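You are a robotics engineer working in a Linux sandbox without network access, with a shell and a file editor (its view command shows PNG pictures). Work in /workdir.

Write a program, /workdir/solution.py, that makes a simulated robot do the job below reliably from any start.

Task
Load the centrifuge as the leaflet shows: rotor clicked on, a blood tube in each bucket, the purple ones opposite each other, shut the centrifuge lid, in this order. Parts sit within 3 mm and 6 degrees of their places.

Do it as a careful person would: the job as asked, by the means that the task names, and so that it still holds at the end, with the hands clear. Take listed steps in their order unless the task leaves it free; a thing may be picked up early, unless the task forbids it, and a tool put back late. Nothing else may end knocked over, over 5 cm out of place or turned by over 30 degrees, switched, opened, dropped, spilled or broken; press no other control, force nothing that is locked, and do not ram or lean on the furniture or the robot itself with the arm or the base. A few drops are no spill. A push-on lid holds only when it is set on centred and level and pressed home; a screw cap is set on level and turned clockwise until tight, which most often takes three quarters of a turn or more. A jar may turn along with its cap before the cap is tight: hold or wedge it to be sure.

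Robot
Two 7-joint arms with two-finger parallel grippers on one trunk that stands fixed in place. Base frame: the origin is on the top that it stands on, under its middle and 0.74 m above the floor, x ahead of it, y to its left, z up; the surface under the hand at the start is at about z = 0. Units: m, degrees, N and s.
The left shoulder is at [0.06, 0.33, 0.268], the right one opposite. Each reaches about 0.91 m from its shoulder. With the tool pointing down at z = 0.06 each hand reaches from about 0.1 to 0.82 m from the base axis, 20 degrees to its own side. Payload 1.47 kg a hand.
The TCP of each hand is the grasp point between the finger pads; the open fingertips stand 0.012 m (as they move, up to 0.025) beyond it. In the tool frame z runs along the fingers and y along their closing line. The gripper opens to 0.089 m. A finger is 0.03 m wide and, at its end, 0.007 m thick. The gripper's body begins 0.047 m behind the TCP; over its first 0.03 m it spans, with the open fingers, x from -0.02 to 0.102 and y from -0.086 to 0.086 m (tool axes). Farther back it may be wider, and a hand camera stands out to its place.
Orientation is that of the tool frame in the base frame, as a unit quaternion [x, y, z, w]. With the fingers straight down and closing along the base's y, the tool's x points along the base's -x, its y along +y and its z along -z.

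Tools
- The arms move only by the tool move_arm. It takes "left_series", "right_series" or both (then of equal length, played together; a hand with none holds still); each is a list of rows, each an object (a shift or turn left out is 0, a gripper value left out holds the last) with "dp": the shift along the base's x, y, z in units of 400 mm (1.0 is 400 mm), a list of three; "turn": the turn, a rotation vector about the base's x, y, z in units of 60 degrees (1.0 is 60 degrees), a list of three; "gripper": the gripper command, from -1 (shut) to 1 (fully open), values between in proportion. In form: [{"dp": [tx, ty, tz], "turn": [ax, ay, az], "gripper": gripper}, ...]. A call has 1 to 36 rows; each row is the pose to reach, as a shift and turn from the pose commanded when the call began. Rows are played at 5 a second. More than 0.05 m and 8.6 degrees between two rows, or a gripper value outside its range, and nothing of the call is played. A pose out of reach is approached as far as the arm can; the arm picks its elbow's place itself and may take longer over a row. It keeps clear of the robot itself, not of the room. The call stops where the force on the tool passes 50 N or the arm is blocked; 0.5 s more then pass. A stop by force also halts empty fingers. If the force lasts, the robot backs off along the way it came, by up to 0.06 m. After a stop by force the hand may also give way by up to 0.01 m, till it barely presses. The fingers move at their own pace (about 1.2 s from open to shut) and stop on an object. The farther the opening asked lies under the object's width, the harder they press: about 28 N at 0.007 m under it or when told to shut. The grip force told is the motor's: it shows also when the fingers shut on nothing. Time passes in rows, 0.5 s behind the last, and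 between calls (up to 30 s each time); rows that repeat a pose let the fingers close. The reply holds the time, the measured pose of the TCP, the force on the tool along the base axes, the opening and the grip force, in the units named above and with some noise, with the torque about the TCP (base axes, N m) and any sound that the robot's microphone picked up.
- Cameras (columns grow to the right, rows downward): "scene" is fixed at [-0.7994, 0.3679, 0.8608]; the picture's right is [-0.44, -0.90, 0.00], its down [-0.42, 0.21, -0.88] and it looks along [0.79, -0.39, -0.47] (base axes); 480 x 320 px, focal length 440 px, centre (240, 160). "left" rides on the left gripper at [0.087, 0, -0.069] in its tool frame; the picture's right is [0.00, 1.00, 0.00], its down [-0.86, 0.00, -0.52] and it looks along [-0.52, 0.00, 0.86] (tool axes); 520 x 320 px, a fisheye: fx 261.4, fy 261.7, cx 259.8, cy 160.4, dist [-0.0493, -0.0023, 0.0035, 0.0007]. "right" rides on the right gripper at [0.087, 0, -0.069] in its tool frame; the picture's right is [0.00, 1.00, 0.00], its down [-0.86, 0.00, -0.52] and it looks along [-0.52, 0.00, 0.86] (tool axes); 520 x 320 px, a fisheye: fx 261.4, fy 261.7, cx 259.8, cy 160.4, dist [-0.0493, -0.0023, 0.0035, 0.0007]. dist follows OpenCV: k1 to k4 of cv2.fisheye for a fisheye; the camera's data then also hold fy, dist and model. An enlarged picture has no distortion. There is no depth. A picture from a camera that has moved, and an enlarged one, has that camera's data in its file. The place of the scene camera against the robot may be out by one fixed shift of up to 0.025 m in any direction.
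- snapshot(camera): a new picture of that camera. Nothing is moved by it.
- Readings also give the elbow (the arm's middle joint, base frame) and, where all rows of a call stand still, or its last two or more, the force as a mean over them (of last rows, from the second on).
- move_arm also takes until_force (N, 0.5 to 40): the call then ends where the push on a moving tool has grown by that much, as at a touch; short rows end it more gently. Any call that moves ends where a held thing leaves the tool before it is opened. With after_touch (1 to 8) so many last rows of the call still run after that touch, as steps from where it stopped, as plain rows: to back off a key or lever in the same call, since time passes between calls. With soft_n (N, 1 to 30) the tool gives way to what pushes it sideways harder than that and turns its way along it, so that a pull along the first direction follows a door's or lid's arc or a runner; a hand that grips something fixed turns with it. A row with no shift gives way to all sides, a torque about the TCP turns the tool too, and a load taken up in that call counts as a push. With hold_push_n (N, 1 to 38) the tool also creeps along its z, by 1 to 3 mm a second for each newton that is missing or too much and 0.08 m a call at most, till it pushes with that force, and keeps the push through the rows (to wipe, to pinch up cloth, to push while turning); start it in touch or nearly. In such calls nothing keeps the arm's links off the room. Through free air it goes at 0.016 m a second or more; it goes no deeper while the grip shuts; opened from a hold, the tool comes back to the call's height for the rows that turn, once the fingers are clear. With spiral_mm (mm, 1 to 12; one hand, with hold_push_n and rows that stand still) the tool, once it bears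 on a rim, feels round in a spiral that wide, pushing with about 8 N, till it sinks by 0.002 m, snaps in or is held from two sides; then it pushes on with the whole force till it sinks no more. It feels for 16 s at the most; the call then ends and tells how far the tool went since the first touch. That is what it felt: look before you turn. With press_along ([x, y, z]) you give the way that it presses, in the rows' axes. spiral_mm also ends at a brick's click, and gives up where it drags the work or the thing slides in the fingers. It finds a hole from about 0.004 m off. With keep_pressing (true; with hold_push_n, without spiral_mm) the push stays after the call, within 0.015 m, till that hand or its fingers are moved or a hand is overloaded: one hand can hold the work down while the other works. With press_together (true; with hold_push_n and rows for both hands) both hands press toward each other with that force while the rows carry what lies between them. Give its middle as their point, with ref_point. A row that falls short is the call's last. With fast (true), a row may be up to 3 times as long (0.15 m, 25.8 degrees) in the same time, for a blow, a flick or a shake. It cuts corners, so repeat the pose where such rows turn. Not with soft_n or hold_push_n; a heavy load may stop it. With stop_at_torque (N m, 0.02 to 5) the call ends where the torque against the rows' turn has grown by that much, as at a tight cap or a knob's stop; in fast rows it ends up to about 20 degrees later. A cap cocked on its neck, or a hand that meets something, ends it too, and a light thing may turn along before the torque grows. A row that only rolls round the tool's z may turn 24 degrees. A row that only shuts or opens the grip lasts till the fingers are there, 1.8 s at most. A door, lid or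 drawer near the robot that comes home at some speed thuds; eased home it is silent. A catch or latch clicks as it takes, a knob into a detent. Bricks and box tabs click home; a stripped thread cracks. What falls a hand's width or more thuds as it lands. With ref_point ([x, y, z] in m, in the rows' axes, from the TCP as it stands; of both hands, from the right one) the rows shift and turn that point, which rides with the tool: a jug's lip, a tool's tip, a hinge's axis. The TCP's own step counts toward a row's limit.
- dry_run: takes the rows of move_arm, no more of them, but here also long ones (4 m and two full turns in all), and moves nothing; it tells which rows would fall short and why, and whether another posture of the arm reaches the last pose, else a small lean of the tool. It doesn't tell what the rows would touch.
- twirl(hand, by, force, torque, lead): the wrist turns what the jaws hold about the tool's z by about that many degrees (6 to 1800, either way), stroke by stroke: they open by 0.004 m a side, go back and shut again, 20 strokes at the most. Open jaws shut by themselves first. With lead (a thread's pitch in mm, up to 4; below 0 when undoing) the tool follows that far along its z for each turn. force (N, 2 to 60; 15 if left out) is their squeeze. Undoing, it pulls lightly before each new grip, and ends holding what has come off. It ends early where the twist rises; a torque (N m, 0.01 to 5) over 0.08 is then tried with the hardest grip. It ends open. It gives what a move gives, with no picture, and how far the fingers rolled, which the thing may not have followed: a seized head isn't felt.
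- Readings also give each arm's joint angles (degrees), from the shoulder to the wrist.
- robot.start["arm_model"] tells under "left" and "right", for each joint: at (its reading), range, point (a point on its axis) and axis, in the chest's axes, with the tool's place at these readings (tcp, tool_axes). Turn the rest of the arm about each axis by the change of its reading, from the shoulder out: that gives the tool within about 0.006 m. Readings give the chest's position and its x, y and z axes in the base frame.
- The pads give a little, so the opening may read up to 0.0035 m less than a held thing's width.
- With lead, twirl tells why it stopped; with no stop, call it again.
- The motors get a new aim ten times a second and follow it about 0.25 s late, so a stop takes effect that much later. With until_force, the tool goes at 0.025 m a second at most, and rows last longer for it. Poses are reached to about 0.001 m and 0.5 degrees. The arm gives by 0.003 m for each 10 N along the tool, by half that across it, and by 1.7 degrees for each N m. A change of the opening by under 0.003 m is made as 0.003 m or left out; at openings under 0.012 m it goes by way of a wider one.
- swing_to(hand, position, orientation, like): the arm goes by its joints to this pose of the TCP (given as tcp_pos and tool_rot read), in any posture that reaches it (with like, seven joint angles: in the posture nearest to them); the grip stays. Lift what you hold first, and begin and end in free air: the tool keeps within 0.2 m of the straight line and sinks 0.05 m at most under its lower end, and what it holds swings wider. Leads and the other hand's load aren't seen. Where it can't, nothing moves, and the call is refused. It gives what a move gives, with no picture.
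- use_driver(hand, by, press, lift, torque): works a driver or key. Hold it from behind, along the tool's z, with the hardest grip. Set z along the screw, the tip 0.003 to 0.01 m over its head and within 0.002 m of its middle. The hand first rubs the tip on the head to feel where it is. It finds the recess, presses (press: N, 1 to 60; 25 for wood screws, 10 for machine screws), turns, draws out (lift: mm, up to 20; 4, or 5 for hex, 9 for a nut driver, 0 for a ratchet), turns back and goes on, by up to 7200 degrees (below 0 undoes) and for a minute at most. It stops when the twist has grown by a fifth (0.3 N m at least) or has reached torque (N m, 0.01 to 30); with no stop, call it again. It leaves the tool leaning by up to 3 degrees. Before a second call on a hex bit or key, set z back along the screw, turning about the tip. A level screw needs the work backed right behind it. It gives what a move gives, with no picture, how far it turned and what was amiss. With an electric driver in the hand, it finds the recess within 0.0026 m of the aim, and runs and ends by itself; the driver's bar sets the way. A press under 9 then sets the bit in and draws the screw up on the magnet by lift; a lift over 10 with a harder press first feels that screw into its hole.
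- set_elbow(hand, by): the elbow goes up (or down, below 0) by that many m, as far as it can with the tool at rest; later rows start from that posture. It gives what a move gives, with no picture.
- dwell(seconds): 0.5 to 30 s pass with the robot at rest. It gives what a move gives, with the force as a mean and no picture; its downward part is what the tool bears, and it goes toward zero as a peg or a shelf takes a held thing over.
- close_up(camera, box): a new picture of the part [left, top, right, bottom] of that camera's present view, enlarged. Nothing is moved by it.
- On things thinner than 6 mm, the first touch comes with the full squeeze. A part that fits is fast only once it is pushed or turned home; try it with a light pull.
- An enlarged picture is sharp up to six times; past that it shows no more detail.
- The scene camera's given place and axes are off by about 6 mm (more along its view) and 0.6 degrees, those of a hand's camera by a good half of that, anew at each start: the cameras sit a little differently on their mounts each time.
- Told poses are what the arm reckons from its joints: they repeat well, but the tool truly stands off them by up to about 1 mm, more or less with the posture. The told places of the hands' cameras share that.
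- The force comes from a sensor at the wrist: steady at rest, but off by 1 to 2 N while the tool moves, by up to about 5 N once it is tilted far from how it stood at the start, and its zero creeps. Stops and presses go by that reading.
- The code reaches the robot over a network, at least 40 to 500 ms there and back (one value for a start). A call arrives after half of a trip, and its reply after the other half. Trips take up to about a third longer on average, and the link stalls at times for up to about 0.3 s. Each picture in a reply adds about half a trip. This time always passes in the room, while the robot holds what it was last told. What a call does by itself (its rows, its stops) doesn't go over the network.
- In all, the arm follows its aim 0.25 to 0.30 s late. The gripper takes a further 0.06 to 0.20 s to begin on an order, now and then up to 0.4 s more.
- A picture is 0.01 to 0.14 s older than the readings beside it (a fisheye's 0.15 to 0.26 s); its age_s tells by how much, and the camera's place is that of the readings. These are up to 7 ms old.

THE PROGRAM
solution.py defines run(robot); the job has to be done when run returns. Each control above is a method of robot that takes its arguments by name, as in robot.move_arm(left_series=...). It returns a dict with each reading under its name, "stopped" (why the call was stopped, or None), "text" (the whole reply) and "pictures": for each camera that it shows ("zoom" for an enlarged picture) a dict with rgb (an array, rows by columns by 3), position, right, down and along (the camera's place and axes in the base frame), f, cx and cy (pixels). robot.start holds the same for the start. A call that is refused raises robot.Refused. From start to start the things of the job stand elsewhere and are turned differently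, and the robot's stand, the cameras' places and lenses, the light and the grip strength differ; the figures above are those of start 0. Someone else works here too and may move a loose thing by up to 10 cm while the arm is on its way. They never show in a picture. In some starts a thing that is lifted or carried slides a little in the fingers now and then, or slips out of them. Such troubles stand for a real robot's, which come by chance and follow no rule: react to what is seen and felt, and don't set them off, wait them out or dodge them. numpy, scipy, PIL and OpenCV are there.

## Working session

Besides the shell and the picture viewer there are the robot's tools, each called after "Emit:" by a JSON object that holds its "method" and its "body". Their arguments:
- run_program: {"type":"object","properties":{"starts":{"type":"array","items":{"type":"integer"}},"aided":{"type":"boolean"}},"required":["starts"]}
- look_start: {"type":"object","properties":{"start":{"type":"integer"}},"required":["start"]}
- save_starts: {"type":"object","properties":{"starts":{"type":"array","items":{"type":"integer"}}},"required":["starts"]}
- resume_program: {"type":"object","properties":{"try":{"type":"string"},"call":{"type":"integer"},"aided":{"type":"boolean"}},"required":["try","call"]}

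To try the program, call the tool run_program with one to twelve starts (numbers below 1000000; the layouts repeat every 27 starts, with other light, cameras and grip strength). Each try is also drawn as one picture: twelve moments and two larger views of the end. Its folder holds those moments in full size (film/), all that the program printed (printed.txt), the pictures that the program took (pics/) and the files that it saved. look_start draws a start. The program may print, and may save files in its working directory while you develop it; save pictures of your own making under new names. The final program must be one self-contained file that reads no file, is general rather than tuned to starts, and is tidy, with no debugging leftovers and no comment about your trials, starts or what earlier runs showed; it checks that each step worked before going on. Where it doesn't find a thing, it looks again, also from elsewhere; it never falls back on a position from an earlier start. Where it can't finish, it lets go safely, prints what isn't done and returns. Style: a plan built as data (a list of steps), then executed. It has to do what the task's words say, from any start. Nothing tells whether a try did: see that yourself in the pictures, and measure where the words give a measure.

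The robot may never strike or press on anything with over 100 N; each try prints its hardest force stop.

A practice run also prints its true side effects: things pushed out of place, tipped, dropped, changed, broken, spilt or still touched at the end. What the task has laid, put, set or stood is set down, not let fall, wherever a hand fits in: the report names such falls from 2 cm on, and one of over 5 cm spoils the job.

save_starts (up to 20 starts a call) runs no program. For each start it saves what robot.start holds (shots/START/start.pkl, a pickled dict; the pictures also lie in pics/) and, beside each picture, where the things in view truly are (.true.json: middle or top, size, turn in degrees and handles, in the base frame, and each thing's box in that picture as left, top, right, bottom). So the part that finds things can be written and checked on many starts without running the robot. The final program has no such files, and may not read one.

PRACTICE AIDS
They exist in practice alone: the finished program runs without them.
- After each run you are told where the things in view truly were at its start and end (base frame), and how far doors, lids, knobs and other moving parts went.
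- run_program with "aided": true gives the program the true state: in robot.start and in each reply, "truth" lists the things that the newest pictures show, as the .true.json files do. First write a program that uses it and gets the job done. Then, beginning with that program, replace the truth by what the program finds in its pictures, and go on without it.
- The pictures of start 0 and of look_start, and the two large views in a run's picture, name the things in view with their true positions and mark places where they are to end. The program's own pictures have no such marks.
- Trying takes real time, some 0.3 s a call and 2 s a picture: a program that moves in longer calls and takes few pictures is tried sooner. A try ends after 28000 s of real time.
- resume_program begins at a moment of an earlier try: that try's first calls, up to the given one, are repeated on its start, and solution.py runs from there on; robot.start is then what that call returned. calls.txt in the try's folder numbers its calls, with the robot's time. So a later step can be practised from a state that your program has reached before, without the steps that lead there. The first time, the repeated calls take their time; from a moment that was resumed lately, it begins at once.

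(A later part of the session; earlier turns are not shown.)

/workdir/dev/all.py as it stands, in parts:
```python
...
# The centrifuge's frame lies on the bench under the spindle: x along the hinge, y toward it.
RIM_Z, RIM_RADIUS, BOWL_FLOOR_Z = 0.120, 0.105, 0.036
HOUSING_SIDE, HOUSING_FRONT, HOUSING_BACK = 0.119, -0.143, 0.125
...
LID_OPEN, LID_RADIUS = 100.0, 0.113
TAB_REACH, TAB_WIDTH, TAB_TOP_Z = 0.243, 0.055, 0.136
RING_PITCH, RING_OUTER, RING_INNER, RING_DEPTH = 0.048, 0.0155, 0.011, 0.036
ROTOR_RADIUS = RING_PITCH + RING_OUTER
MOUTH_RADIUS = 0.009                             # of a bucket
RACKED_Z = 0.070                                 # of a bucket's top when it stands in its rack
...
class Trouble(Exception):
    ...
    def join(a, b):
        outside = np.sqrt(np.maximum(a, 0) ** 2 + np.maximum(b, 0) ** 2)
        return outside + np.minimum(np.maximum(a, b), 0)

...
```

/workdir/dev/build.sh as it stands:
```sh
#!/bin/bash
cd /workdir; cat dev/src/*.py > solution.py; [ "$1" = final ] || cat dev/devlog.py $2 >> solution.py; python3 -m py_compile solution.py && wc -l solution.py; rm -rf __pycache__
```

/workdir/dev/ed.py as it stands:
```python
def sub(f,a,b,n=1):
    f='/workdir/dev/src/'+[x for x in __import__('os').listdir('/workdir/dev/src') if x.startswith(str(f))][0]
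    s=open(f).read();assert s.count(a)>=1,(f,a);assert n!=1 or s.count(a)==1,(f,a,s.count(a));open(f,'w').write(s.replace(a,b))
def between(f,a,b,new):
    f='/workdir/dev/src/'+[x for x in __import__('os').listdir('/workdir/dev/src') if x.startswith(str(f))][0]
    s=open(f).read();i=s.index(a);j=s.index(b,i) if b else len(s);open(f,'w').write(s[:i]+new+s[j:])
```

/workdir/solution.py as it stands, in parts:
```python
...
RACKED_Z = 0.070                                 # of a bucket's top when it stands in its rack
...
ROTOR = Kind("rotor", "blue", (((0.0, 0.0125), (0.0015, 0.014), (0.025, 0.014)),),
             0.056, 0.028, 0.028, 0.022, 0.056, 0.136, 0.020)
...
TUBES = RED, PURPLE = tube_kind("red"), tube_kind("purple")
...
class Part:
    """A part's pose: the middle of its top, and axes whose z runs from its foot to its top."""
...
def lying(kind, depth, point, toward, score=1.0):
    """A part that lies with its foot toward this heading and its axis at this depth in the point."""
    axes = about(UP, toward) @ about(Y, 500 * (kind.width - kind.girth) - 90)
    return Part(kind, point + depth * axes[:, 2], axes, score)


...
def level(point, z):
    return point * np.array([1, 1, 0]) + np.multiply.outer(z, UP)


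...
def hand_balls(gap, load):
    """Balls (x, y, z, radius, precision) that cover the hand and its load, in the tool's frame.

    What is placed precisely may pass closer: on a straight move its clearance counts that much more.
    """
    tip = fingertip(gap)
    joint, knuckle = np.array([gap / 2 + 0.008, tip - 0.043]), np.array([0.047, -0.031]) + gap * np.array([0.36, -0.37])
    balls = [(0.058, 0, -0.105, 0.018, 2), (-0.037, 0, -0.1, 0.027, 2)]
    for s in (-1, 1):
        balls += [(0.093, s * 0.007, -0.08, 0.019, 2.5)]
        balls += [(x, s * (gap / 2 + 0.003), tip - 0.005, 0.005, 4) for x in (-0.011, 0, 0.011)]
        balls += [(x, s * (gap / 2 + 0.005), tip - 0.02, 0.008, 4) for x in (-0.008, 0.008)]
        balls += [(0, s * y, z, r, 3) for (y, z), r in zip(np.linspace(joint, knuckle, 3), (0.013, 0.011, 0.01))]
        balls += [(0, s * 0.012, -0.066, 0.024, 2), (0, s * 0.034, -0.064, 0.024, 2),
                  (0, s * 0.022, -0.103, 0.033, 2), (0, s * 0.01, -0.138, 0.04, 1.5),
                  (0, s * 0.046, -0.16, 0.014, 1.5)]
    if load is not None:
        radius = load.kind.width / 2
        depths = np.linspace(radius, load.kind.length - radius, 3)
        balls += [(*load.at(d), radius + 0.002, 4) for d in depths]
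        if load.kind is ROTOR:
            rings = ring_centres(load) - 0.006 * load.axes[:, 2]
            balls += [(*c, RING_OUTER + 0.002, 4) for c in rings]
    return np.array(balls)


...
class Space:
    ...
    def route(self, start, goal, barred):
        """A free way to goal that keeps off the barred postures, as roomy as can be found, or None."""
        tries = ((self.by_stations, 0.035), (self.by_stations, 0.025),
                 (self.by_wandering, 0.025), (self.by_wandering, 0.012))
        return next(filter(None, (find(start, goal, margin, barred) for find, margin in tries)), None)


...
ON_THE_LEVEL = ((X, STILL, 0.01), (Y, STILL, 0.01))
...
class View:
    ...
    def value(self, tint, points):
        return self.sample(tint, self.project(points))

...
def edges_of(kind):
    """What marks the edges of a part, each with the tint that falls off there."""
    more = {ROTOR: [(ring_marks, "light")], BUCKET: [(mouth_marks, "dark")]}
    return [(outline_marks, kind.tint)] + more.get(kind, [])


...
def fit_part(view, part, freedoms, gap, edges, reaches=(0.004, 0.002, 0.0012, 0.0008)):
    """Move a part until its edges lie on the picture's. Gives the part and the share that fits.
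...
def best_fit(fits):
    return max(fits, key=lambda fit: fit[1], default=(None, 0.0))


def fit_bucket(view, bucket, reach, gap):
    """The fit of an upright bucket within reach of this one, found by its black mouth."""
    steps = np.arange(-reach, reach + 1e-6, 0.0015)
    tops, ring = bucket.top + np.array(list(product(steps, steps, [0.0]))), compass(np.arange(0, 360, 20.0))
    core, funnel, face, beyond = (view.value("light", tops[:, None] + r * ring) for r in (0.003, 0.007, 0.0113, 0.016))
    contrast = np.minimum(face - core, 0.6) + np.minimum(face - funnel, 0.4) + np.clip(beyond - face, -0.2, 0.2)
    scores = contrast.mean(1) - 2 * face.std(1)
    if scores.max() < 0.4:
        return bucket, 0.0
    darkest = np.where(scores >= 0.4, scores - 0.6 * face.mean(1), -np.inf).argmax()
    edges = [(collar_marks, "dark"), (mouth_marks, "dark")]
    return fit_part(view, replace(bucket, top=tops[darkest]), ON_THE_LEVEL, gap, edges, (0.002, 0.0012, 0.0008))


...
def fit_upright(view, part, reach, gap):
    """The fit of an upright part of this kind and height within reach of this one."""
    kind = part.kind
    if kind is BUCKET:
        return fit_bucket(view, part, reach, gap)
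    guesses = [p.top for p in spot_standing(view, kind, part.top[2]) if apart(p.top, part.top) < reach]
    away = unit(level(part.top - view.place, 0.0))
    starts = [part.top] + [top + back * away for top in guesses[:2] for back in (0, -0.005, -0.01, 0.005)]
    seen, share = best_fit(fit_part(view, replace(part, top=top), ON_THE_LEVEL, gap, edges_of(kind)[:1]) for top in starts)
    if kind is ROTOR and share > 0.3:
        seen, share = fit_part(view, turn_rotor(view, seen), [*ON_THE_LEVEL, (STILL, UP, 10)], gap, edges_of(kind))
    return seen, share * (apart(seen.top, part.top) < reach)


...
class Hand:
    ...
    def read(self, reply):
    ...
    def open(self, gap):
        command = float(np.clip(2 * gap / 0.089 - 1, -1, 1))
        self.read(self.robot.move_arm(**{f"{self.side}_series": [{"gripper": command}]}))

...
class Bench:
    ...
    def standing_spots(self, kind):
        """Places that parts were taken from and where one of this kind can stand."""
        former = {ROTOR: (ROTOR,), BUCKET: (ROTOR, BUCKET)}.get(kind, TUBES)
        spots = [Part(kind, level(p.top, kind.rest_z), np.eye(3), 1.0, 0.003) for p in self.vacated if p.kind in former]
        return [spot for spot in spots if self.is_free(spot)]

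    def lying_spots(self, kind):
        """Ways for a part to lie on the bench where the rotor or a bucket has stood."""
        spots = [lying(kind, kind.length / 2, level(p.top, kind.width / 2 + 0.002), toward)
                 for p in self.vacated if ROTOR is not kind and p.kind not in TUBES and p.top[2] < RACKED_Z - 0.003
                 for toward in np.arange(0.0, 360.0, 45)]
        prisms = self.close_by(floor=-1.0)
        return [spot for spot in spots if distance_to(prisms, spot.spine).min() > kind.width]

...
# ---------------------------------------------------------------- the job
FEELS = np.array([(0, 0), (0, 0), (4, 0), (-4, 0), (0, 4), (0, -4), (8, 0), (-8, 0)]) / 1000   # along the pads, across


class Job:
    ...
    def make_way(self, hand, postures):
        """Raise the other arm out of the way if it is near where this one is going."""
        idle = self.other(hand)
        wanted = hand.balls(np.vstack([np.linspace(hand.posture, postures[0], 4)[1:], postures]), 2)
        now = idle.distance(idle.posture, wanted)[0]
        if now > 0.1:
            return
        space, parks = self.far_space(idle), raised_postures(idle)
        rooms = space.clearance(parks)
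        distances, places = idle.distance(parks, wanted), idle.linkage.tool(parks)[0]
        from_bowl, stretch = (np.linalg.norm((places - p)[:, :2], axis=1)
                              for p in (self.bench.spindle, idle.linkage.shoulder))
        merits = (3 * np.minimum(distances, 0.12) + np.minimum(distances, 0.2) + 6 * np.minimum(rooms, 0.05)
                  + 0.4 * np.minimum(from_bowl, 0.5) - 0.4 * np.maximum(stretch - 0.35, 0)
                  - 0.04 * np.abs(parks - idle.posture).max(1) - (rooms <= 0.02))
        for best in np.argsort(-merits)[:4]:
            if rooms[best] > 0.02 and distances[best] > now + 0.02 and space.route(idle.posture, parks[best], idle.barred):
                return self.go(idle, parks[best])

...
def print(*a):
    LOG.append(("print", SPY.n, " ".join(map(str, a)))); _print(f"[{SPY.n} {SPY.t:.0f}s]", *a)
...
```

```bash
cd /workdir/dev; cat > /tmp/e.py <<'EOF'
from ed import *
sub(2,'''    joint, knuckle = np.array([gap / 2 + 0.008, tip - 0.043]), np.array([0.047, -0.031]) + gap * np.array([0.36, -0.37])
''','''    joint = np.array([gap / 2 + 0.008, tip - 0.043])
    knuckle = np.array([0.047 + 0.36 * gap, -0.031 - 0.37 * gap])
''')
sub(3,'''    core, funnel, face, beyond = (view.value("light", tops[:, None] + r * ring) for r in (0.003, 0.007, 0.0113, 0.016))
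    contrast = np.minimum(face - core, 0.6) + np.minimum(face - funnel, 0.4) + np.clip(beyond - face, -0.2, 0.2)
    scores = contrast.mean(1) - 2 * face.std(1)
''','''    core, funnel, face, beyond = (view.value("light", tops[:, None] + radius * ring)
                                  for radius in (0.003, 0.007, 0.0113, 0.016))
    rises = np.minimum(face - core, 0.6) + np.minimum(face - funnel, 0.4) + np.clip(beyond - face, -0.2, 0.2)
    scores = rises.mean(1) - 2 * face.std(1)
''')
sub(3,'''    seen, share = best_fit(fit_part(view, replace(part, top=top), ON_THE_LEVEL, gap, edges_of(kind)[:1]) for top in starts)
''','''    seen, share = best_fit(fit_part(view, replace(part, top=top), ON_THE_LEVEL, gap, edges_of(kind)[:1])
                           for top in starts)
''')
sub(5,'''        spots = [Part(kind, level(p.top, kind.rest_z), np.eye(3), 1.0, 0.003) for p in self.vacated if p.kind in former]
''','''        spots = [Part(kind, level(p.top, kind.rest_z), np.eye(3), 1.0, 0.003)
                 for p in self.vacated if p.kind in former]
''')
sub(5,'''        """Ways for a part to lie on the bench where the rotor or a bucket has stood."""
        spots = [lying(kind, kind.length / 2, level(p.top, kind.width / 2 + 0.002), toward)
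                 for p in self.vacated if ROTOR is not kind and p.kind not in TUBES and p.top[2] < RACKED_Z - 0.003
                 for toward in np.arange(0.0, 360.0, 45)]
''','''        """Ways for a bucket or a tube to lie where something has stood on the bare bench."""
        if kind is ROTOR:
            return []
        spots = [lying(kind, kind.length / 2, level(p.top, kind.width / 2 + 0.002), toward)
                 for p in self.vacated if p.top[2] < RACKED_Z - 0.003 for toward in np.arange(0.0, 360.0, 45)]
''')
sub(7,'''FEELS = np.array([(0, 0), (0, 0), (4, 0), (-4, 0), (0, 4), (0, -4), (8, 0), (-8, 0)]) / 1000   # along the pads, across
''','''# Where a part is tried that will not go in: shifts along the pads and across them.
FEELS = np.array([(0, 0), (0, 0), (4, 0), (-4, 0), (0, 4), (0, -4), (8, 0), (-8, 0)]) / 1000
''')
sub(7,'''            if rooms[best] > 0.02 and distances[best] > now + 0.02 and space.route(idle.posture, parks[best], idle.barred):
''','''            better = rooms[best] > 0.02 and distances[best] > now + 0.02
            if better and space.route(idle.posture, parks[best], idle.barred):
''')
EOF
PYTHONPATH=. python3 /tmp/e.py; ./build.sh final; cat > unused.py <<'EOF'
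import ast,collections,re
src=open('/workdir/solution.py').read();t=ast.parse(src)
words=collections.Counter(re.findall(r'[A-Za-z_]\w*',src))
for n in ast.walk(t):
    if isinstance(n,(ast.FunctionDef,ast.ClassDef)) and words[n.name]<2: print('def',n.name)
    if isinstance(n,ast.FunctionDef):
        used={x.id for x in ast.walk(n) if isinstance(x,ast.Name) and isinstance(x.ctx,ast.Load)}
        for a in n.args.args:
            if a.arg not in used and a.arg!='self': print('arg',n.name,a.arg)
        for x in ast.walk(n):
            if isinstance(x,ast.Name) and isinstance(x.ctx,ast.Store) and x.id not in used and x.id!='_': print('var',n.name,x.id)
for n in t.body:
    if isinstance(n,ast.Assign):
        for x in ast.walk(n):
            if isinstance(x,ast.Name) and isinstance(x.ctx,ast.Store) and words[x.id]<2: print('const',x.id)
    if isinstance(n,(ast.Import,ast.ImportFrom)):
        for a in n.names:
            if words[(a.asname or a.name)]<2: print('imp',a.name)
EOF
python3 unused.py; ./build.sh dev
```

```text
2096 solution.py
def __bool__
const BOWL_FLOOR_Z
const TAB_TOP_Z
const ROTOR_RADIUS
2145 solution.py
```

```bash
cd /workdir/dev; cat > /tmp/e.py <<'EOF'
from ed import *
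sub(1,'RIM_Z, RIM_RADIUS, BOWL_FLOOR_Z = 0.120, 0.105, 0.036','RIM_Z, RIM_RADIUS = 0.120, 0.105')
sub(1,'TAB_REACH, TAB_WIDTH, TAB_TOP_Z = 0.243, 0.055, 0.136','TAB_REACH, TAB_WIDTH = 0.243, 0.055')
sub(1,'ROTOR_RADIUS = RING_PITCH + RING_OUTER\n','')
EOF
PYTHONPATH=. python3 /tmp/e.py; ./build.sh dev; python3 -c "
for s in [7001,7102,7203,7304,7405,7506,7607,7708,7809,7910,8011,8112]: print(s,s%27,end='; ')"; cat sm.py | head -30
```

```text
2144 solution.py
7001 8; 7102 1; 7203 21; 7304 14; 7405 7; 7506 0; 7607 20; 7708 13; 7809 6; 7910 26; 8011 19; 8112 12; """one-line-per-run summary of held fits, pecks, troubles: sm.py RUN"""
import sys,glob
from lg import *
def summary(run):
    d,L=load(run);out=[];cur=None;last=None;side=None
    for e in L:
        if e[0]=='fit_part':
            x=e[2];dd=(x['seen']['top']-x['guess']['top'])*1000;tilt=np.degrees(np.arccos(min(1,x['seen']['axes'][:,2]@x['guess']['axes'][:,2])))
            if x['free']=='held' and (np.linalg.norm(dd)>2.6 or tilt>2 or x['share']<0.52): out.append(f"{e[1]}:held {x['guess']['kind'][:3]} dz{dd[2]:.1f} t{tilt:.0f} s{x['share']:.2f}")
            if x['free']=='up' and (x['share']<0.55 or np.linalg.norm(dd)>20): out.append(f"{e[1]}:see {x['guess']['kind'][:3]} s{x['share']:.2f} d{np.linalg.norm(dd):.0f}")
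        if e[0]=='enter' and e[2]=='sink': cur=[]
        elif e[0]=='call' and cur is not None:
            if 'soft_n' in e[3]: h=[k[:-7] for k in e[3] if k.endswith('_series')][0];cur.append(round(e[4][h+'_tcp_pos'][2]*1000))
            else:
                if len(cur)>2: out.append(f"{e[1]}:pecks{cur}")
                cur=None
        if e[0]=='refused': out.append(f"{e[1]}:refused")
        if e[0]=='call' and e[4].get('stopped') and 'as was asked' not in e[4]['stopped']: out.append(f"{e[1]}:STOP {e[4]['stopped'][:60]}")
    print(run,'searches',sum(e[0]=='enter' and e[2]=='search' for e in L),'|','; '.join(out))
if __name__=='__main__':
    for r in sys.argv[1:]:
        for d in sorted(glob.glob(f'/workdir/runs/{int(r):03d}_*')) if ':' not in r else [None]: summary(r if d is None else f"{r}:{d.split('start')[-1]}")
```

Emit:
{"method": "run_program", "body": {"starts": [7001,7102,7203,7304,7405,7506,7607,7708,7809,7910,8011,8113]}}

```text
start 7001: the program ran to its end; ended at 499 s after 336 calls; force stops 0; side effects: none; picture: runs/027_start7001/film.png
truly, at the start (base frame, m): bucket middle [0.074, -0.137, 0.032], turned 156.0 degrees; bucket middle [0.42, 0.085, 0.032], turned 161.0 degrees; bucket middle [0.0, -0.129, 0.032], turned -174.0 degrees; bucket middle [0.076, 0.104, 0.032], turned -64.0 degrees; bucket middle [0.147, 0.145, 0.032], turned -171.0 degrees; bucket middle [0.185, -0.245, 0.032], turned 132.0 degrees; blood tube middle [0.269, 0.047, 0.048], turned -114.0 degrees; blood tube middle [0.201, 0.058, 0.048], turned -89.0 degrees; blood tube middle [0.261, -0.022, 0.048], turned -64.0 degrees; blood tube middle [0.299, 0.007, 0.048], turned -39.0 degrees; blood tube middle [0.231, 0.018, 0.048], turned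 -14.0 degrees; blood tube middle [0.24, 0.087, 0.048], turned 11.0 degrees; rotor middle [0.544, -0.474, 0.028], turned -53.0 degrees; centrifuge lid middle [0.493, -0.073, 0.246], turned to 100.0 degrees (shut 0.0, open 100.0)
truly, at the end (base frame, m): bucket middle [0.4, -0.135, 0.086], turned 4.0 degrees; bucket middle [0.354, -0.145, 0.086], turned -173.0 degrees; blood tube middle [0.354, -0.145, 0.108], turned -39.0 degrees; rotor middle [0.385, -0.18, 0.108], turned -48.0 degrees; centrifuge lid middle [0.382, -0.184, 0.141], turned to -0.0 degrees (shut 0.0, open 100.0); centrifuge middle [0.378, -0.187, 0.067], turned -45.0 degrees; bucket rack middle [0.148, -0.071, 0.02], turned -45.0 degrees; tube rack middle [0.25, 0.033, 0.023], turned -54.0 degrees
truly, parts that move: centrifuge lid turns from 0 (shut) to 100 (open) degrees: 100 at the start, -0 to 100 on the way, -0 at the end
[35 52s] click the rotor on: the rotor slipped out of the fingers
[336 499s] The centrifuge is loaded and shut.
[336 499s] real 1144s cpu 24s

start 7102: the program ran to its end; ended at 557 s after 336 calls; force stops 0; side effects: none; picture: runs/027_start7102/film.png
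truly, at the start (base frame, m): bucket middle [0.494, 0.213, 0.032], turned -26.0 degrees; bucket middle [0.28, -0.025, 0.032], turned -127.0 degrees; bucket middle [0.068, 0.099, 0.032], turned 168.0 degrees; bucket middle [0.402, 0.126, 0.032], turned -118.0 degrees; bucket middle [0.09, 0.237, 0.032], turned -154.0 degrees; bucket middle [0.17, 0.408, 0.032], turned 175.0 degrees; blood tube middle [0.132, 0.2, 0.048], turned -18.0 degrees; blood tube middle [0.127, 0.131, 0.048], turned 7.0 degrees; blood tube middle [0.201, 0.197, 0.048], turned 32.0 degrees; blood tube middle [0.169, 0.233, 0.048], turned 57.0 degrees; blood tube middle [0.164, 0.164, 0.048], turned 82.0 degrees; blood tube middle [0.095, 0.166, 0.048], turned 107.0 degrees; rotor middle [0.574, 0.414, 0.028], turned -43.0 degrees; centrifuge lid middle [0.214, 0.422, 0.246], turned to 100.0 degrees (shut 0.0, open 100.0)
truly, at the end (base frame, m): bucket middle [0.368, 0.302, 0.086], turned -139.0 degrees; bucket middle [0.334, 0.268, 0.086], turned 25.0 degrees; blood tube middle [0.357, 0.348, 0.108], turned -123.0 degrees; blood tube middle [0.288, 0.282, 0.108], turned -3.0 degrees; blood tube middle [0.334, 0.269, 0.108], turned 52.0 degrees; blood tube middle [0.276, 0.327, 0.108], turned -148.0 degrees; centrifuge lid middle [0.325, 0.312, 0.141], turned to -0.0 degrees (shut 0.0, open 100.0); centrifuge middle [0.329, 0.308, 0.067], turned 45.0 degrees; bucket rack middle [0.212, 0.078, 0.02], turned 45.0 degrees; tube rack middle [0.148, 0.181, 0.023], turned 42.0 degrees
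truly, parts that move: centrifuge lid turns from 0 (shut) to 100 (open) degrees: 100 at the start, -0 to 100 on the way, -0 at the end
[336 557s] The centrifuge is loaded and shut.
[336 557s] real 1163s cpu 41s

start 7203: the program ran to its end; ended at 1248 s after 730 calls; force stops 0; side effects: none; picture: runs/027_start7203/film.png
truly, at the start (base frame, m): bucket middle [0.525, 0.52, 0.032], turned 78.0 degrees; bucket middle [0.595, 0.37, 0.032], turned 180.0 degrees; bucket middle [0.125, 0.267, 0.032], turned 155.0 degrees; bucket middle [0.171, 0.483, 0.032], turned -164.0 degrees; bucket middle [0.266, 0.673, 0.032], turned -179.0 degrees; bucket middle [0.313, 0.714, 0.032], turned 2.0 degrees; blood tube middle [0.41, 0.594, 0.048], turned -152.0 degrees; blood tube middle [0.363, 0.645, 0.048], turned -127.0 degrees; blood tube middle [0.36, 0.545, 0.048], turned -102.0 degrees; blood tube middle [0.408, 0.544, 0.048], turned -77.0 degrees; blood tube middle [0.362, 0.595, 0.048], turned -52.0 degrees; blood tube middle [0.411, 0.644, 0.048], turned -27.0 degrees; rotor middle [0.177, 0.057, 0.028], turned -27.0 degrees; centrifuge lid middle [0.497, 0.3, 0.246], turned to 100.0 degrees (shut 0.0, open 100.0)
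truly, at the end (base frame, m): bucket middle [0.344, 0.348, 0.086], turned 78.0 degrees; bucket middle [0.303, 0.324, 0.086], turned 147.0 degrees; bucket middle [0.125, 0.267, 0.032], turned 155.0 degrees; bucket middle [0.345, 0.252, 0.086], turned 74.0 degrees; bucket middle [0.387, 0.277, 0.086], turned 120.0 degrees; bucket middle [0.386, 0.325, 0.086], turned -119.0 degrees; blood tube middle [0.41, 0.594, 0.048], turned -152.0 degrees; blood tube middle [0.363, 0.645, 0.048], turned -127.0 degrees; blood tube middle [0.36, 0.545, 0.048], turned -102.0 degrees; blood tube middle [0.408, 0.544, 0.048], turned -77.0 degrees; blood tube middle [0.362, 0.595, 0.048], turned -52.0 degrees; blood tube middle [0.411, 0.644, 0.048], turned -27.0 degrees; rotor middle [0.345, 0.3, 0.108], turned 30.0 degrees; centrifuge lid middle [0.497, 0.3, 0.246], turned to 100.0 degrees (shut 0.0, open 100.0); leaflet middle [0.554, -0.089, 0.133], turned -105.0 degrees
truly, parts that move: centrifuge lid turns from 0 (shut) to 100 (open) degrees: 100 at the start, 100 to 100 on the way, 100 at the end
[265 429s] hang a bucket in ring 6: no bucket could be taken where it seemed to be
[363 574s] hang a bucket in ring 6: no bucket could be taken where it seemed to be
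[443 715s] hang a bucket in ring 6: no bucket found within reach
[518 868s] hang a bucket in ring 6: no bucket found within reach
[676 1139s] hang a bucket in ring 6: no bucket found within reach
[730 1247s] hang a bucket in ring 6: no bucket found within reach
[730 1247s] Not done: hang a bucket in ring 6; put a red tube in bucket 2; put a red tube in bucket 3; put a red tube in bucket 5; put a red tube in bucket 6; put a purple tube in bucket 1; put a purple tube in bucket 4; shut the lid
[730 1247s] real 2397s cpu 359s

start 7304: the program ran to its end; ended at 578 s after 352 calls; force stops 0; side effects: none; picture: runs/027_start7304/film.png
truly, at the start (base frame, m): bucket middle [0.004, -0.167, 0.032], turned 12.0 degrees; bucket middle [0.197, -0.264, 0.032], turned 139.0 degrees; bucket middle [0.029, -0.086, 0.032], turned 178.0 degrees; bucket middle [0.071, 0.094, 0.032], turned 61.0 degrees; bucket middle [0.441, 0.114, 0.032], turned -10.0 degrees; bucket middle [0.092, -0.195, 0.032], turned 60.0 degrees; blood tube middle [0.27, 0.03, 0.048], turned -96.0 degrees; blood tube middle [0.201, 0.021, 0.048], turned -71.0 degrees; blood tube middle [0.282, -0.038, 0.048], turned -46.0 degrees; blood tube middle [0.31, 0.001, 0.048], turned -21.0 degrees; blood tube middle [0.242, -0.009, 0.048], turned 4.0 degrees; blood tube middle [0.229, 0.059, 0.048], turned 29.0 degrees; rotor middle [0.45, -0.449, 0.028], turned 113.0 degrees; centrifuge lid middle [0.493, -0.073, 0.246], turned to 100.0 degrees (shut 0.0, open 100.0)
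truly, at the end (base frame, m): bucket middle [0.34, -0.194, 0.086], turned -169.0 degrees; bucket middle [0.352, -0.147, 0.086], turned 58.0 degrees; bucket middle [0.398, -0.134, 0.086], turned -135.0 degrees; blood tube middle [0.352, -0.148, 0.108], turned -21.0 degrees; rotor middle [0.385, -0.18, 0.108], turned 136.0 degrees; centrifuge lid middle [0.382, -0.183, 0.141], turned to -0.0 degrees (shut 0.0, open 100.0); centrifuge middle [0.378, -0.187, 0.067], turned -45.0 degrees; bucket rack middle [0.148, -0.071, 0.02], turned -45.0 degrees; tube rack middle [0.256, 0.011, 0.023], turned -36.0 degrees
truly, parts that move: centrifuge lid turns from 0 (shut) to 100 (open) degrees: 100 at the start, 0 to 100 on the way, -0 at the end
[163 276s] hang a bucket in ring 5: the bucket slipped out of the fingers
[352 578s] The centrifuge is loaded and shut.
[352 578s] real 1221s cpu 29s

start 7405: the program ran to its end; ended at 528 s after 339 calls; force stops 0; side effects: none; picture: runs/027_start7405/film.png
truly, at the start (base frame, m): bucket middle [0.042, -0.2, 0.032], turned 55.0 degrees; bucket middle [0.083, -0.169, 0.032], turned 87.0 degrees; bucket middle [0.211, -0.134, 0.032], turned 57.0 degrees; bucket middle [0.383, 0.15, 0.032], turned 173.0 degrees; bucket middle [0.429, 0.041, 0.032], turned 98.0 degrees; bucket middle [0.126, 0.11, 0.032], turned -157.0 degrees; blood tube middle [0.258, 0.024, 0.048], turned -100.0 degrees; blood tube middle [0.188, 0.02, 0.048], turned -75.0 degrees; blood tube middle [0.264, -0.045, 0.048], turned -50.0 degrees; blood tube middle [0.296, -0.008, 0.048], turned -25.0 degrees; blood tube middle [0.226, -0.012, 0.048], turned 0.0 degrees; blood tube middle [0.219, 0.057, 0.048], turned 25.0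 degrees; rotor middle [0.483, -0.457, 0.028], turned -46.0 degrees; centrifuge lid middle [0.493, -0.073, 0.246], turned to 100.0 degrees (shut 0.0, open 100.0)
truly, at the end (base frame, m): bucket middle [0.42, -0.214, 0.086], turned 150.0 degrees; bucket middle [0.399, -0.134, 0.086], turned -67.0 degrees; bucket middle [0.373, -0.227, 0.086], turned -16.0 degrees; centrifuge lid middle [0.382, -0.184, 0.141], turned to -0.0 degrees (shut 0.0, open 100.0); centrifuge middle [0.378, -0.187, 0.067], turned -45.0 degrees; bucket rack middle [0.148, -0.071, 0.02], turned -45.0 degrees; tube rack middle [0.241, 0.005, 0.023], turned -40.0 degrees
truly, parts that move: centrifuge lid turns from 0 (shut) to 100 (open) degrees: 100 at the start, -0 to 100 on the way, -0 at the end
[339 528s] The centrifuge is loaded and shut.
[339 528s] real 1167s cpu 28s

start 7506: the program ran to its end; ended at 497 s after 311 calls; force stops 0; side effects: none; picture: runs/027_start7506/film.png
truly, at the start (base frame, m): bucket middle [0.063, 0.078, 0.032], turned 139.0 degrees; bucket middle [0.136, 0.089, 0.032], turned -120.0 degrees; bucket middle [0.209, -0.292, 0.032], turned -17.0 degrees; bucket middle [0.002, -0.148, 0.032], turned -55.0 degrees; bucket middle [0.353, 0.135, 0.032], turned -111.0 degrees; bucket middle [0.359, 0.05, 0.032], turned -50.0 degrees; blood tube middle [0.265, 0.015, 0.048], turned -101.0 degrees; blood tube middle [0.196, 0.011, 0.048], turned -76.0 degrees; blood tube middle [0.272, -0.054, 0.048], turned -51.0 degrees; blood tube middle [0.303, -0.018, 0.048], turned -26.0 degrees; blood tube middle [0.234, -0.022, 0.048], turned -1.0 degrees; blood tube middle [0.228, 0.047, 0.048], turned 24.0 degrees; rotor middle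 [0.48, -0.423, 0.028], turned -73.0 degrees; centrifuge lid middle [0.493, -0.073, 0.246], turned to 100.0 degrees (shut 0.0, open 100.0)
truly, at the end (base frame, m): bucket middle [0.419, -0.214, 0.086], turned 29.0 degrees; bucket middle [0.398, -0.134, 0.086], turned 77.0 degrees; rotor middle [0.385, -0.18, 0.108], turned -45.0 degrees; centrifuge lid middle [0.382, -0.184, 0.141], turned to -0.0 degrees (shut 0.0, open 100.0); centrifuge middle [0.378, -0.187, 0.067], turned -45.0 degrees; bucket rack middle [0.148, -0.071, 0.02], turned -45.0 degrees; tube rack middle [0.25, -0.004, 0.023], turned -41.0 degrees
truly, parts that move: centrifuge lid turns from 0 (shut) to 100 (open) degrees: 100 at the start, 0 to 100 on the way, -0 at the end
[311 497s] The centrifuge is loaded and shut.
[311 497s] real 1108s cpu 20s

start 7607: the program ran to its end; ended at 548 s after 356 calls; force stops 0; side effects: none; picture: runs/027_start7607/film.png
truly, at the start (base frame, m): bucket middle [0.026, -0.166, 0.032], turned 56.0 degrees; bucket middle [0.337, 0.228, 0.032], turned -71.0 degrees; bucket middle [0.096, -0.158, 0.032], turned -32.0 degrees; bucket middle [0.41, 0.069, 0.032], turned -6.0 degrees; bucket middle [0.165, -0.054, 0.038], turned -45.0 degrees; bucket middle [0.011, -0.079, 0.032], turned 139.0 degrees; blood tube middle [0.262, 0.021, 0.048], turned -94.0 degrees; blood tube middle [0.193, 0.009, 0.048], turned -69.0 degrees; blood tube middle [0.276, -0.047, 0.048], turned -44.0 degrees; blood tube middle [0.303, -0.007, 0.048], turned -19.0 degrees; blood tube middle [0.235, -0.019, 0.048], turned 6.0 degrees; blood tube middle [0.22, 0.049, 0.048], turned 31.0 degrees; rotor middle [0.524, -0.401, 0.028], turned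 123.0 degrees; centrifuge lid middle [0.493, -0.073, 0.246], turned to 100.0 degrees (shut 0.0, open 100.0)
truly, at the end (base frame, m): bucket middle [0.398, -0.134, 0.086], turned -145.0 degrees; bucket middle [0.432, -0.168, 0.086], turned -171.0 degrees; bucket middle [0.419, -0.213, 0.086], turned 62.0 degrees; bucket middle [0.34, -0.192, 0.086], turned 122.0 degrees; bucket middle [0.373, -0.227, 0.086], turned -62.0 degrees; bucket middle [0.352, -0.147, 0.086], turned 30.0 degrees; blood tube middle [0.353, -0.147, 0.108], turned -64.0 degrees; blood tube middle [0.34, -0.192, 0.108], turned -114.0 degrees; blood tube middle [0.433, -0.167, 0.108], turned 136.0 degrees; blood tube middle [0.419, -0.213, 0.108], turned -79.0 degrees; blood tube middle [0.399, -0.133, 0.108], turned -129.0 degrees; blood tube middle [0.373, -0.227, 0.108], turned -14.0 degrees; rotor middle [0.385, -0.18, 0.108], turned -165.0 degrees; centrifuge lid middle [0.382, -0.184, 0.141], turned to -0.0 degrees (shut 0.0, open 100.0); centrifuge middle [0.378, -0.187, 0.067], turned -45.0 degrees; bucket rack middle [0.149, -0.071, 0.02], turned -45.0 degrees
truly, parts that move: centrifuge lid turns from 0 (shut) to 100 (open) degrees: 100 at the start, 0 to 100 on the way, -0 at the end
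[71 110s] hang a bucket in ring 1: the bucket slipped out of the fingers
[356 548s] The centrifuge is loaded and shut.
[356 548s] real 1225s cpu 31s

start 7708: the program ran to its end; ended at 455 s after 306 calls; force stops 0; side effects: none; picture: runs/027_start7708/film.png
truly, at the start (base frame, m): bucket middle [0.133, 0.145, 0.032], turned 154.0 degrees; bucket middle [0.093, -0.2, 0.032], turned 70.0 degrees; bucket middle [0.048, -0.115, 0.032], turned 97.0 degrees; bucket middle [0.077, 0.077, 0.032], turned 58.0 degrees; bucket middle [0.294, -0.391, 0.032], turned 75.0 degrees; bucket middle [0.385, 0.081, 0.032], turned 52.0 degrees; blood tube middle [0.238, 0.064, 0.048], turned -103.0 degrees; blood tube middle [0.169, 0.063, 0.048], turned -78.0 degrees; blood tube middle [0.242, -0.006, 0.048], turned -53.0 degrees; blood tube middle [0.275, 0.03, 0.048], turned -28.0 degrees; blood tube middle [0.206, 0.029, 0.048], turned -3.0 degrees; blood tube middle [0.202, 0.098, 0.048], turned 22.0 degrees; rotor middle [0.509, -0.38, 0.028], turned -113.0 degrees; centrifuge lid middle [0.493, -0.073, 0.246], turned to 100.0 degrees (shut 0.0, open 100.0)
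truly, at the end (base frame, m): bucket middle [0.34, -0.193, 0.086], turned 123.0 degrees; bucket middle [0.42, -0.215, 0.086], turned 135.0 degrees; bucket middle [0.432, -0.168, 0.086], turned -173.0 degrees; bucket middle [0.353, -0.146, 0.086], turned -45.0 degrees; bucket middle [0.398, -0.134, 0.086], turned 149.0 degrees; bucket middle [0.373, -0.227, 0.086], turned 50.0 degrees; blood tube middle [0.353, -0.147, 0.108], turned -88.0 degrees; blood tube middle [0.341, -0.193, 0.108], turned -108.0 degrees; blood tube middle [0.433, -0.168, 0.108], turned 53.0 degrees; blood tube middle [0.42, -0.215, 0.108], turned -88.0 degrees; blood tube middle [0.399, -0.134, 0.108], turned -48.0 degrees; blood tube middle [0.374, -0.227, 0.108], turned -23.0 degrees; rotor middle [0.385, -0.18, 0.108], turned -105.0 degrees; centrifuge lid middle [0.382, -0.184, 0.141], turned to -0.0 degrees (shut 0.0, open 100.0); centrifuge middle [0.378, -0.187, 0.067], turned -45.0 degrees; bucket rack middle [0.148, -0.071, 0.02], turned -45.0 degrees
truly, parts that move: centrifuge lid turns from 0 (shut) to 100 (open) degrees: 100 at the start, -0 to 100 on the way, -0 at the end
[306 455s] The centrifuge is loaded and shut.
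[306 455s] real 1076s cpu 18s

start 7809: the program ran to its end; ended at 481 s after 316 calls; force stops 0; side effects: none; picture: runs/027_start7809/film.png
truly, at the start (base frame, m): bucket middle [0.105, -0.021, 0.032], turned 114.0 degrees; bucket middle [0.031, -0.21, 0.032], turned 30.0 degrees; bucket middle [0.267, -0.45, 0.032], turned -15.0 degrees; bucket middle [0.41, 0.02, 0.032], turned 135.0 degrees; bucket middle [0.095, -0.223, 0.032], turned 62.0 degrees; bucket middle [0.344, 0.104, 0.032], turned 152.0 degrees; blood tube middle [0.276, -0.049, 0.048], turned -101.0 degrees; blood tube middle [0.207, -0.052, 0.048], turned -76.0 degrees; blood tube middle [0.282, -0.118, 0.048], turned -51.0 degrees; blood tube middle [0.314, -0.082, 0.048], turned -26.0 degrees; blood tube middle [0.244, -0.085, 0.048], turned -1.0 degrees; blood tube middle [0.239, -0.016, 0.048], turned 24.0 degrees; rotor middle [0.549, -0.596, 0.028], turned 135.0 degrees; centrifuge lid middle [0.493, -0.143, 0.246], turned to 100.0 degrees (shut 0.0, open 100.0)
truly, at the end (base frame, m): bucket middle [0.374, -0.297, 0.086], turned -157.0 degrees; blood tube middle [0.42, -0.284, 0.108], turned -146.0 degrees; blood tube middle [0.374, -0.297, 0.108], turned -92.0 degrees; blood tube middle [0.34, -0.263, 0.108], turned -112.0 degrees; blood tube middle [0.398, -0.204, 0.108], turned -31.0 degrees; blood tube middle [0.432, -0.238, 0.108], turned -22.0 degrees; centrifuge lid middle [0.382, -0.254, 0.141], turned to -0.0 degrees (shut 0.0, open 100.0); centrifuge middle [0.378, -0.258, 0.067], turned -45.0 degrees; tube rack middle [0.26, -0.067, 0.023], turned -41.0 degrees; bucket rack middle [0.137, -0.114, 0.02], turned -44.0 degrees
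truly, parts that move: centrifuge lid turns from 0 (shut) to 100 (open) degrees: 100 at the start, -0 to 100 on the way, -0 at the end
[316 481s] The centrifuge is loaded and shut.
[316 481s] real 1069s cpu 23s

start 7910: the program ran to its end; ended at 566 s after 369 calls; force stops 0; side effects: none; picture: runs/027_start7910/film.png
truly, at the start (base frame, m): bucket middle [0.384, -0.006, 0.032], turned 16.0 degrees; bucket middle [0.392, 0.124, 0.032], turned -152.0 degrees; bucket middle [0.304, -0.059, 0.032], turned -87.0 degrees; bucket middle [0.511, 0.235, 0.032], turned -39.0 degrees; bucket middle [-0.077, 0.299, 0.012], turned 116.0 degrees; bucket middle [0.248, -0.04, 0.032], turned 126.0 degrees; blood tube middle [0.124, 0.185, 0.048], turned -18.0 degrees; blood tube middle [0.118, 0.116, 0.048], turned 7.0 degrees; blood tube middle [0.193, 0.182, 0.048], turned 32.0 degrees; blood tube middle [0.161, 0.218, 0.048], turned 57.0 degrees; blood tube middle [0.156, 0.149, 0.048], turned 82.0 degrees; blood tube middle [0.086, 0.151, 0.048], turned 107.0 degrees; rotor middle [0.614, 0.346, 0.028], turned 121.0 degrees; centrifuge lid middle [0.214, 0.422, 0.246], turned to 100.0 degrees (shut 0.0, open 100.0)
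truly, at the end (base frame, m): bucket middle [0.275, 0.327, 0.086], turned 29.0 degrees; bucket middle [0.334, 0.268, 0.086], turned -120.0 degrees; bucket middle [0.308, 0.361, 0.086], turned -74.0 degrees; bucket middle [0.288, 0.281, 0.086], turned -27.0 degrees; bucket middle [0.355, 0.348, 0.086], turned -69.0 degrees; blood tube middle [0.355, 0.349, 0.108], turned -19.0 degrees; blood tube middle [0.308, 0.362, 0.108], turned -114.0 degrees; blood tube middle [0.369, 0.303, 0.108], turned 137.0 degrees; blood tube middle [0.289, 0.282, 0.108], turned 116.0 degrees; blood tube middle [0.334, 0.268, 0.108], turned 67.0 degrees; blood tube middle [0.275, 0.327, 0.108], turned 122.0 degrees; centrifuge lid middle [0.325, 0.311, 0.141], turned to -0.0 degrees (shut 0.0, open 100.0); centrifuge middle [0.329, 0.307, 0.067], turned 45.0 degrees; bucket rack middle [0.212, 0.078, 0.02], turned 45.0 degrees; tube rack middle [0.14, 0.167, 0.023], turned 42.0 degrees
truly, parts that move: centrifuge lid turns from 0 (shut) to 100 (open) degrees: 100 at the start, -0 to 100 on the way, -0 at the end
[186 285s] hang a bucket in ring 6: no free way for the right arm
[369 566s] The centrifuge is loaded and shut.
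[369 566s] real 1210s cpu 50s

start 8011: the program ran to its end; ended at 546 s after 317 calls; force stops 0; side effects: none; picture: runs/027_start8011/film.png
truly, at the start (base frame, m): bucket middle [0.13, -0.18, 0.032], turned 144.0 degrees; bucket middle [0.214, -0.33, 0.032], turned -146.0 degrees; bucket middle [0.36, 0.208, 0.032], turned -124.0 degrees; bucket middle [0.025, -0.137, 0.032], turned -160.0 degrees; bucket middle [0.407, 0.035, 0.032], turned 14.0 degrees; bucket middle [0.106, 0.071, 0.032], turned 166.0 degrees; blood tube middle [0.255, 0.064, 0.048], turned -101.0 degrees; blood tube middle [0.185, 0.06, 0.048], turned -76.0 degrees; blood tube middle [0.261, -0.005, 0.048], turned -51.0 degrees; blood tube middle [0.292, 0.031, 0.048], turned -26.0 degrees; blood tube middle [0.223, 0.027, 0.048], turned -1.0 degrees; blood tube middle [0.217, 0.096, 0.048], turned 24.0 degrees; rotor middle [0.481, -0.42, 0.028], turned 128.0 degrees; centrifuge lid middle [0.493, -0.073, 0.246], turned to 100.0 degrees (shut 0.0, open 100.0)
truly, at the end (base frame, m): bucket middle [0.397, -0.133, 0.086], turned 37.0 degrees; bucket middle [0.351, -0.148, 0.086], turned 99.0 degrees; blood tube middle [0.351, -0.147, 0.108], turned -26.0 degrees; centrifuge lid middle [0.382, -0.184, 0.141], turned to -0.0 degrees (shut 0.0, open 100.0); centrifuge middle [0.378, -0.187, 0.067], turned -45.0 degrees; bucket rack middle [0.148, -0.071, 0.02], turned -45.0 degrees; tube rack middle [0.238, 0.047, 0.023], turned -40.0 degrees
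truly, parts that move: centrifuge lid turns from 0 (shut) to 100 (open) degrees: 100 at the start, -0 to 100 on the way, -0 at the end
[317 546s] The centrifuge is loaded and shut.
[317 546s] real 1121s cpu 23s

start 8113: the program ran to its end; ended at 492 s after 317 calls; force stops 0; side effects: none; picture: runs/027_start8113/film.png
truly, at the start (base frame, m): bucket middle [0.133, 0.145, 0.032], turned 154.0 degrees; bucket middle [0.093, -0.2, 0.032], turned 70.0 degrees; bucket middle [0.048, -0.115, 0.032], turned 97.0 degrees; bucket middle [0.077, 0.077, 0.032], turned 58.0 degrees; bucket middle [0.294, -0.391, 0.032], turned 75.0 degrees; bucket middle [0.385, 0.081, 0.032], turned 52.0 degrees; blood tube middle [0.238, 0.064, 0.048], turned -103.0 degrees; blood tube middle [0.169, 0.063, 0.048], turned -78.0 degrees; blood tube middle [0.242, -0.006, 0.048], turned -53.0 degrees; blood tube middle [0.275, 0.03, 0.048], turned -28.0 degrees; blood tube middle [0.206, 0.029, 0.048], turned -3.0 degrees; blood tube middle [0.202, 0.098, 0.048], turned 22.0 degrees; rotor middle [0.509, -0.38, 0.028], turned -113.0 degrees; centrifuge lid middle [0.493, -0.073, 0.246], turned to 100.0 degrees (shut 0.0, open 100.0)
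truly, at the end (base frame, m): bucket middle [0.373, -0.226, 0.086], turned 118.0 degrees; blood tube middle [0.433, -0.168, 0.108], turned 97.0 degrees; blood tube middle [0.419, -0.213, 0.108], turned -13.0 degrees; centrifuge lid middle [0.382, -0.184, 0.141], turned to -0.0 degrees (shut 0.0, open 100.0); centrifuge middle [0.378, -0.187, 0.067], turned -45.0 degrees; bucket rack middle [0.148, -0.071, 0.02], turned -45.0 degrees; tube rack middle [0.222, 0.046, 0.023], turned -43.0 degrees
truly, parts that move: centrifuge lid turns from 0 (shut) to 100 (open) degrees: 100 at the start, 0 to 100 on the way, -0 at the end
[317 492s] The centrifuge is loaded and shut.
[317 492s] real 1103s cpu 22s
```

```bash
cd /workdir/dev; python3 lg.py 27:7203 0 730 | grep -E "chosen|##|REFUSED|\[1[0-4][0-9] 2[5-8][0-9]\]" | python3 -c "
import sys,re
for l in sys.stdin:
    if 'waiting' in l:
        print('W',re.findall(r'bu\[1[0-4]\d 2[5-8]\d\][\d.]+',l),end=' ')
    else: print(l.rstrip()[:110])
" | head -60; ls ../runs | grep -E "start($(python3 -c "print('|'.join(str(s) for s in [21,48,129,2019,2046,70021,90210,8415,23007,41111,150003,277777,310015,400400,512345,640001,999001,1203,5002] if s%27==21))"))$"
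```

```text
W ['bu[118 265]1.0']    chosen rotor [177 54] left 0.6 lean 0
W ['bu[120 268]1.0']    chosen bucket [177 485] left 1.5 lean -8
W ['bu[120 268]1.0']    chosen bucket [266 672] left 2.2 lean 0
W ['bu[120 268]1.0']    chosen bucket [313 715] left 1.6 lean 0
W ['bu[120 268]1.0']    chosen bucket [529 528] left 0.7 lean 0
W ['bu[120 268]1.0']    chosen bucket [601 379] left 5.2 lean -18
W ['bu[120 268]1.0']    chosen bucket [120 238] right 7.4 lean -12
W ['bu[123 267]1.1'] W ['bu[124 270]1.0'] W ['bu[124 270]1.0'] W ['bu[124 270]1.0']    chosen bucket [453 608] left 4.0 lean -8
W ['bu[124 270]1.0'] W ['bu[124 270]1.0'] W ['bu[124 270]1.0'] W ['bu[124 270]1.0']    chosen bucket [279 602] left 2.9 lean 0
W ['bu[130 262]1.0'] W ['bu[130 262]1.0'] W ['bu[130 262]1.0'] W ['bu[130 262]1.0']    chosen bucket [441 645] left 5.0 lean 0
W ['bu[130 262]1.0'] W ['bu[130 262]1.0'] W ['bu[123 259]1.0'] W ['bu[123 259]1.0']    chosen bucket [317 559] left 4.5 lean 0
W ['bu[123 259]1.0'] W ['bu[123 259]1.0'] W ['bu[123 259]1.0'] W ['bu[123 259]1.0']    chosen bucket [318 584] left 4.8 lean 0
W ['bu[123 259]1.0']    chosen bucket [356 605] left 10.0 lean 0
W ['bu[123 259]1.0'] W ['bu[123 259]1.0'] W ['bu[123 259]1.0'] W ['bu[123 259]1.0']    chosen bucket [234 495] left 3.5 lean 0
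W ['bu[123 259]1.0']   ## hang a bucket in ring 6: no bucket could be taken where it seemed to be
W ['bu[123 259]1.0'] W ['bu[123 259]1.0'] W ['bu[123 259]1.0']    chosen bucket [281 490] left 3.8 lean 0
W ['bu[123 259]1.0'] W ['bu[123 259]1.0'] W ['bu[123 259]1.0'] W ['bu[123 259]1.0']    chosen bucket [446 547] left 4.7 lean -8
W ['bu[123 259]1.0']    chosen bucket [451 576] left 19.9 lean -15
W ['bu[123 259]1.0']    chosen bucket [340 679] left 4.9 lean 0
W ['bu[123 259]1.0'] W ['bu[123 259]1.0'] W ['bu[123 259]1.0'] W ['bu[123 259]1.0'] W ['bu[123 259]1.0']    chosen bucket [447 634] left 4.7 lean -8
W ['bu[123 259]1.0'] W ['bu[123 259]1.0'] W ['bu[123 259]1.0'] W ['bu[123 259]1.0']    chosen bucket [223 545] left 3.5 lean 0
W ['bu[123 259]1.0']    chosen bucket [281 498] left 3.1 lean 0
W ['bu[123 259]1.0'] W ['bu[123 259]1.0'] W ['bu[123 259]1.0'] W ['bu[123 259]1.0']    chosen bucket [319 563] left 4.3 lean -8
W ['bu[123 259]1.0']   ## hang a bucket in ring 6: no bucket could be taken where it seemed to be
W ['bu[123 259]1.0'] W ['bu[123 259]1.0'] W ['bu[123 259]1.0'] W ['bu[123 259]1.0']    chosen bucket [282 526] left 3.2 lean 0
W ['bu[123 259]1.0'] W ['bu[123 259]1.0'] W ['bu[123 259]1.0'] W ['bu[123 259]1.0']    chosen bucket [419 675] left 5.2 lean -8
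W ['bu[123 259]1.0'] W ['bu[123 259]1.0'] W ['bu[123 259]1.0'] W ['bu[123 259]1.0'] W ['bu[123 259]1.0'] W ['bu[123 259]1.0'] W ['bu[123 259]1.0'] W ['bu[123 259]1.0'] W ['bu[123 259]1.0'] W ['bu[123 259]1.0'] W ['bu[123 259]1.0'] W ['bu[123 259]1.0'] W ['bu[123 259]1.0']   ## hang a bucket in ring 6: no bucket found within reach
W ['bu[123 259]1.0'] W ['bu[123 259]1.0'] W ['bu[123 259]1.0', 'bu[115 271]0.9'] W ['bu[123 259]1.0', 'bu[115 271]0.9']    chosen bucket [117 228] right 6.8 lean -8
W ['bu[123 259]1.0', 'bu[115 271]0.6'] W ['bu[123 259]1.0', 'bu[115 271]0.3'] W ['bu[123 259]1.0'] W ['bu[123 259]1.0'] W ['bu[123 259]1.0'] W ['bu[123 259]1.0'] W ['bu[123 259]1.0'] W ['bu[123 259]1.0'] W ['bu[123 259]1.0'] W ['bu[123 259]1.0'] W ['bu[123 259]1.0'] W ['bu[123 259]1.0'] W ['bu[123 259]1.0']   ## hang a bucket in ring 6: no bucket found within reach
W ['bu[123 259]1.0'] W ['bu[123 259]1.0'] W ['bu[123 259]1.0'] W ['bu[123 259]1.0'] W ['bu[123 259]1.0'] W ['bu[123 259]1.0'] W ['bu[123 259]1.0'] W ['bu[123 259]1.0'] W ['bu[123 259]1.0']    chosen bucket [226 595] left 3.0 lean 0
W ['bu[123 259]1.0']    chosen bucket [284 549] left 2.7 lean 0
W ['bu[123 259]1.0'] W ['bu[123 259]1.0'] W ['bu[123 259]1.0'] W ['bu[123 259]1.0']    chosen bucket [416 669] left 6.8 lean 0
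W ['bu[123 259]1.0']    chosen bucket [353 654] left 9.8 lean 0
W ['bu[123 259]1.0'] W ['bu[123 259]1.0'] W ['bu[123 259]1.0'] W ['bu[123 259]1.0']    chosen bucket [409 649] left 10.1 lean 0
W ['bu[123 259]1.0'] W ['bu[123 259]1.0'] W ['bu[123 259]1.0'] W ['bu[123 259]1.0']    chosen bucket [162 474] right 22.9 lean 34
W ['bu[123 259]1.0'] W ['bu[123 259]1.0'] W ['bu[123 259]1.0'] W ['bu[123 259]1.0'] W ['bu[123 259]1.0'] W ['bu[123 259]1.0'] W ['bu[123 259]1.0'] W ['bu[123 259]1.0'] W ['bu[123 259]1.0'] W ['bu[123 259]1.0'] W ['bu[123 259]1.0'] W ['bu[123 259]1.0'] W ['bu[123 259]1.0']   ## hang a bucket in ring 6: no bucket found within reach
W ['bu[123 259]1.0'] W ['bu[123 259]1.0'] W ['bu[123 259]1.0'] W ['bu[123 259]1.0'] W ['bu[123 259]1.0'] W ['bu[123 259]1.0'] W ['bu[123 259]1.0'] W ['bu[123 259]1.0'] W ['bu[123 259]1.0'] W ['bu[123 259]1.0'] W ['bu[123 259]1.0'] W ['bu[123 259]1.0']   ## hang a bucket in ring 6: no bucket found within reach
  ## Not done: hang a bucket in ring 6; put a red tube in bucket 2; put a red tube in bucket 3; put a red tube
013_start48
018_start129
019_start129
```

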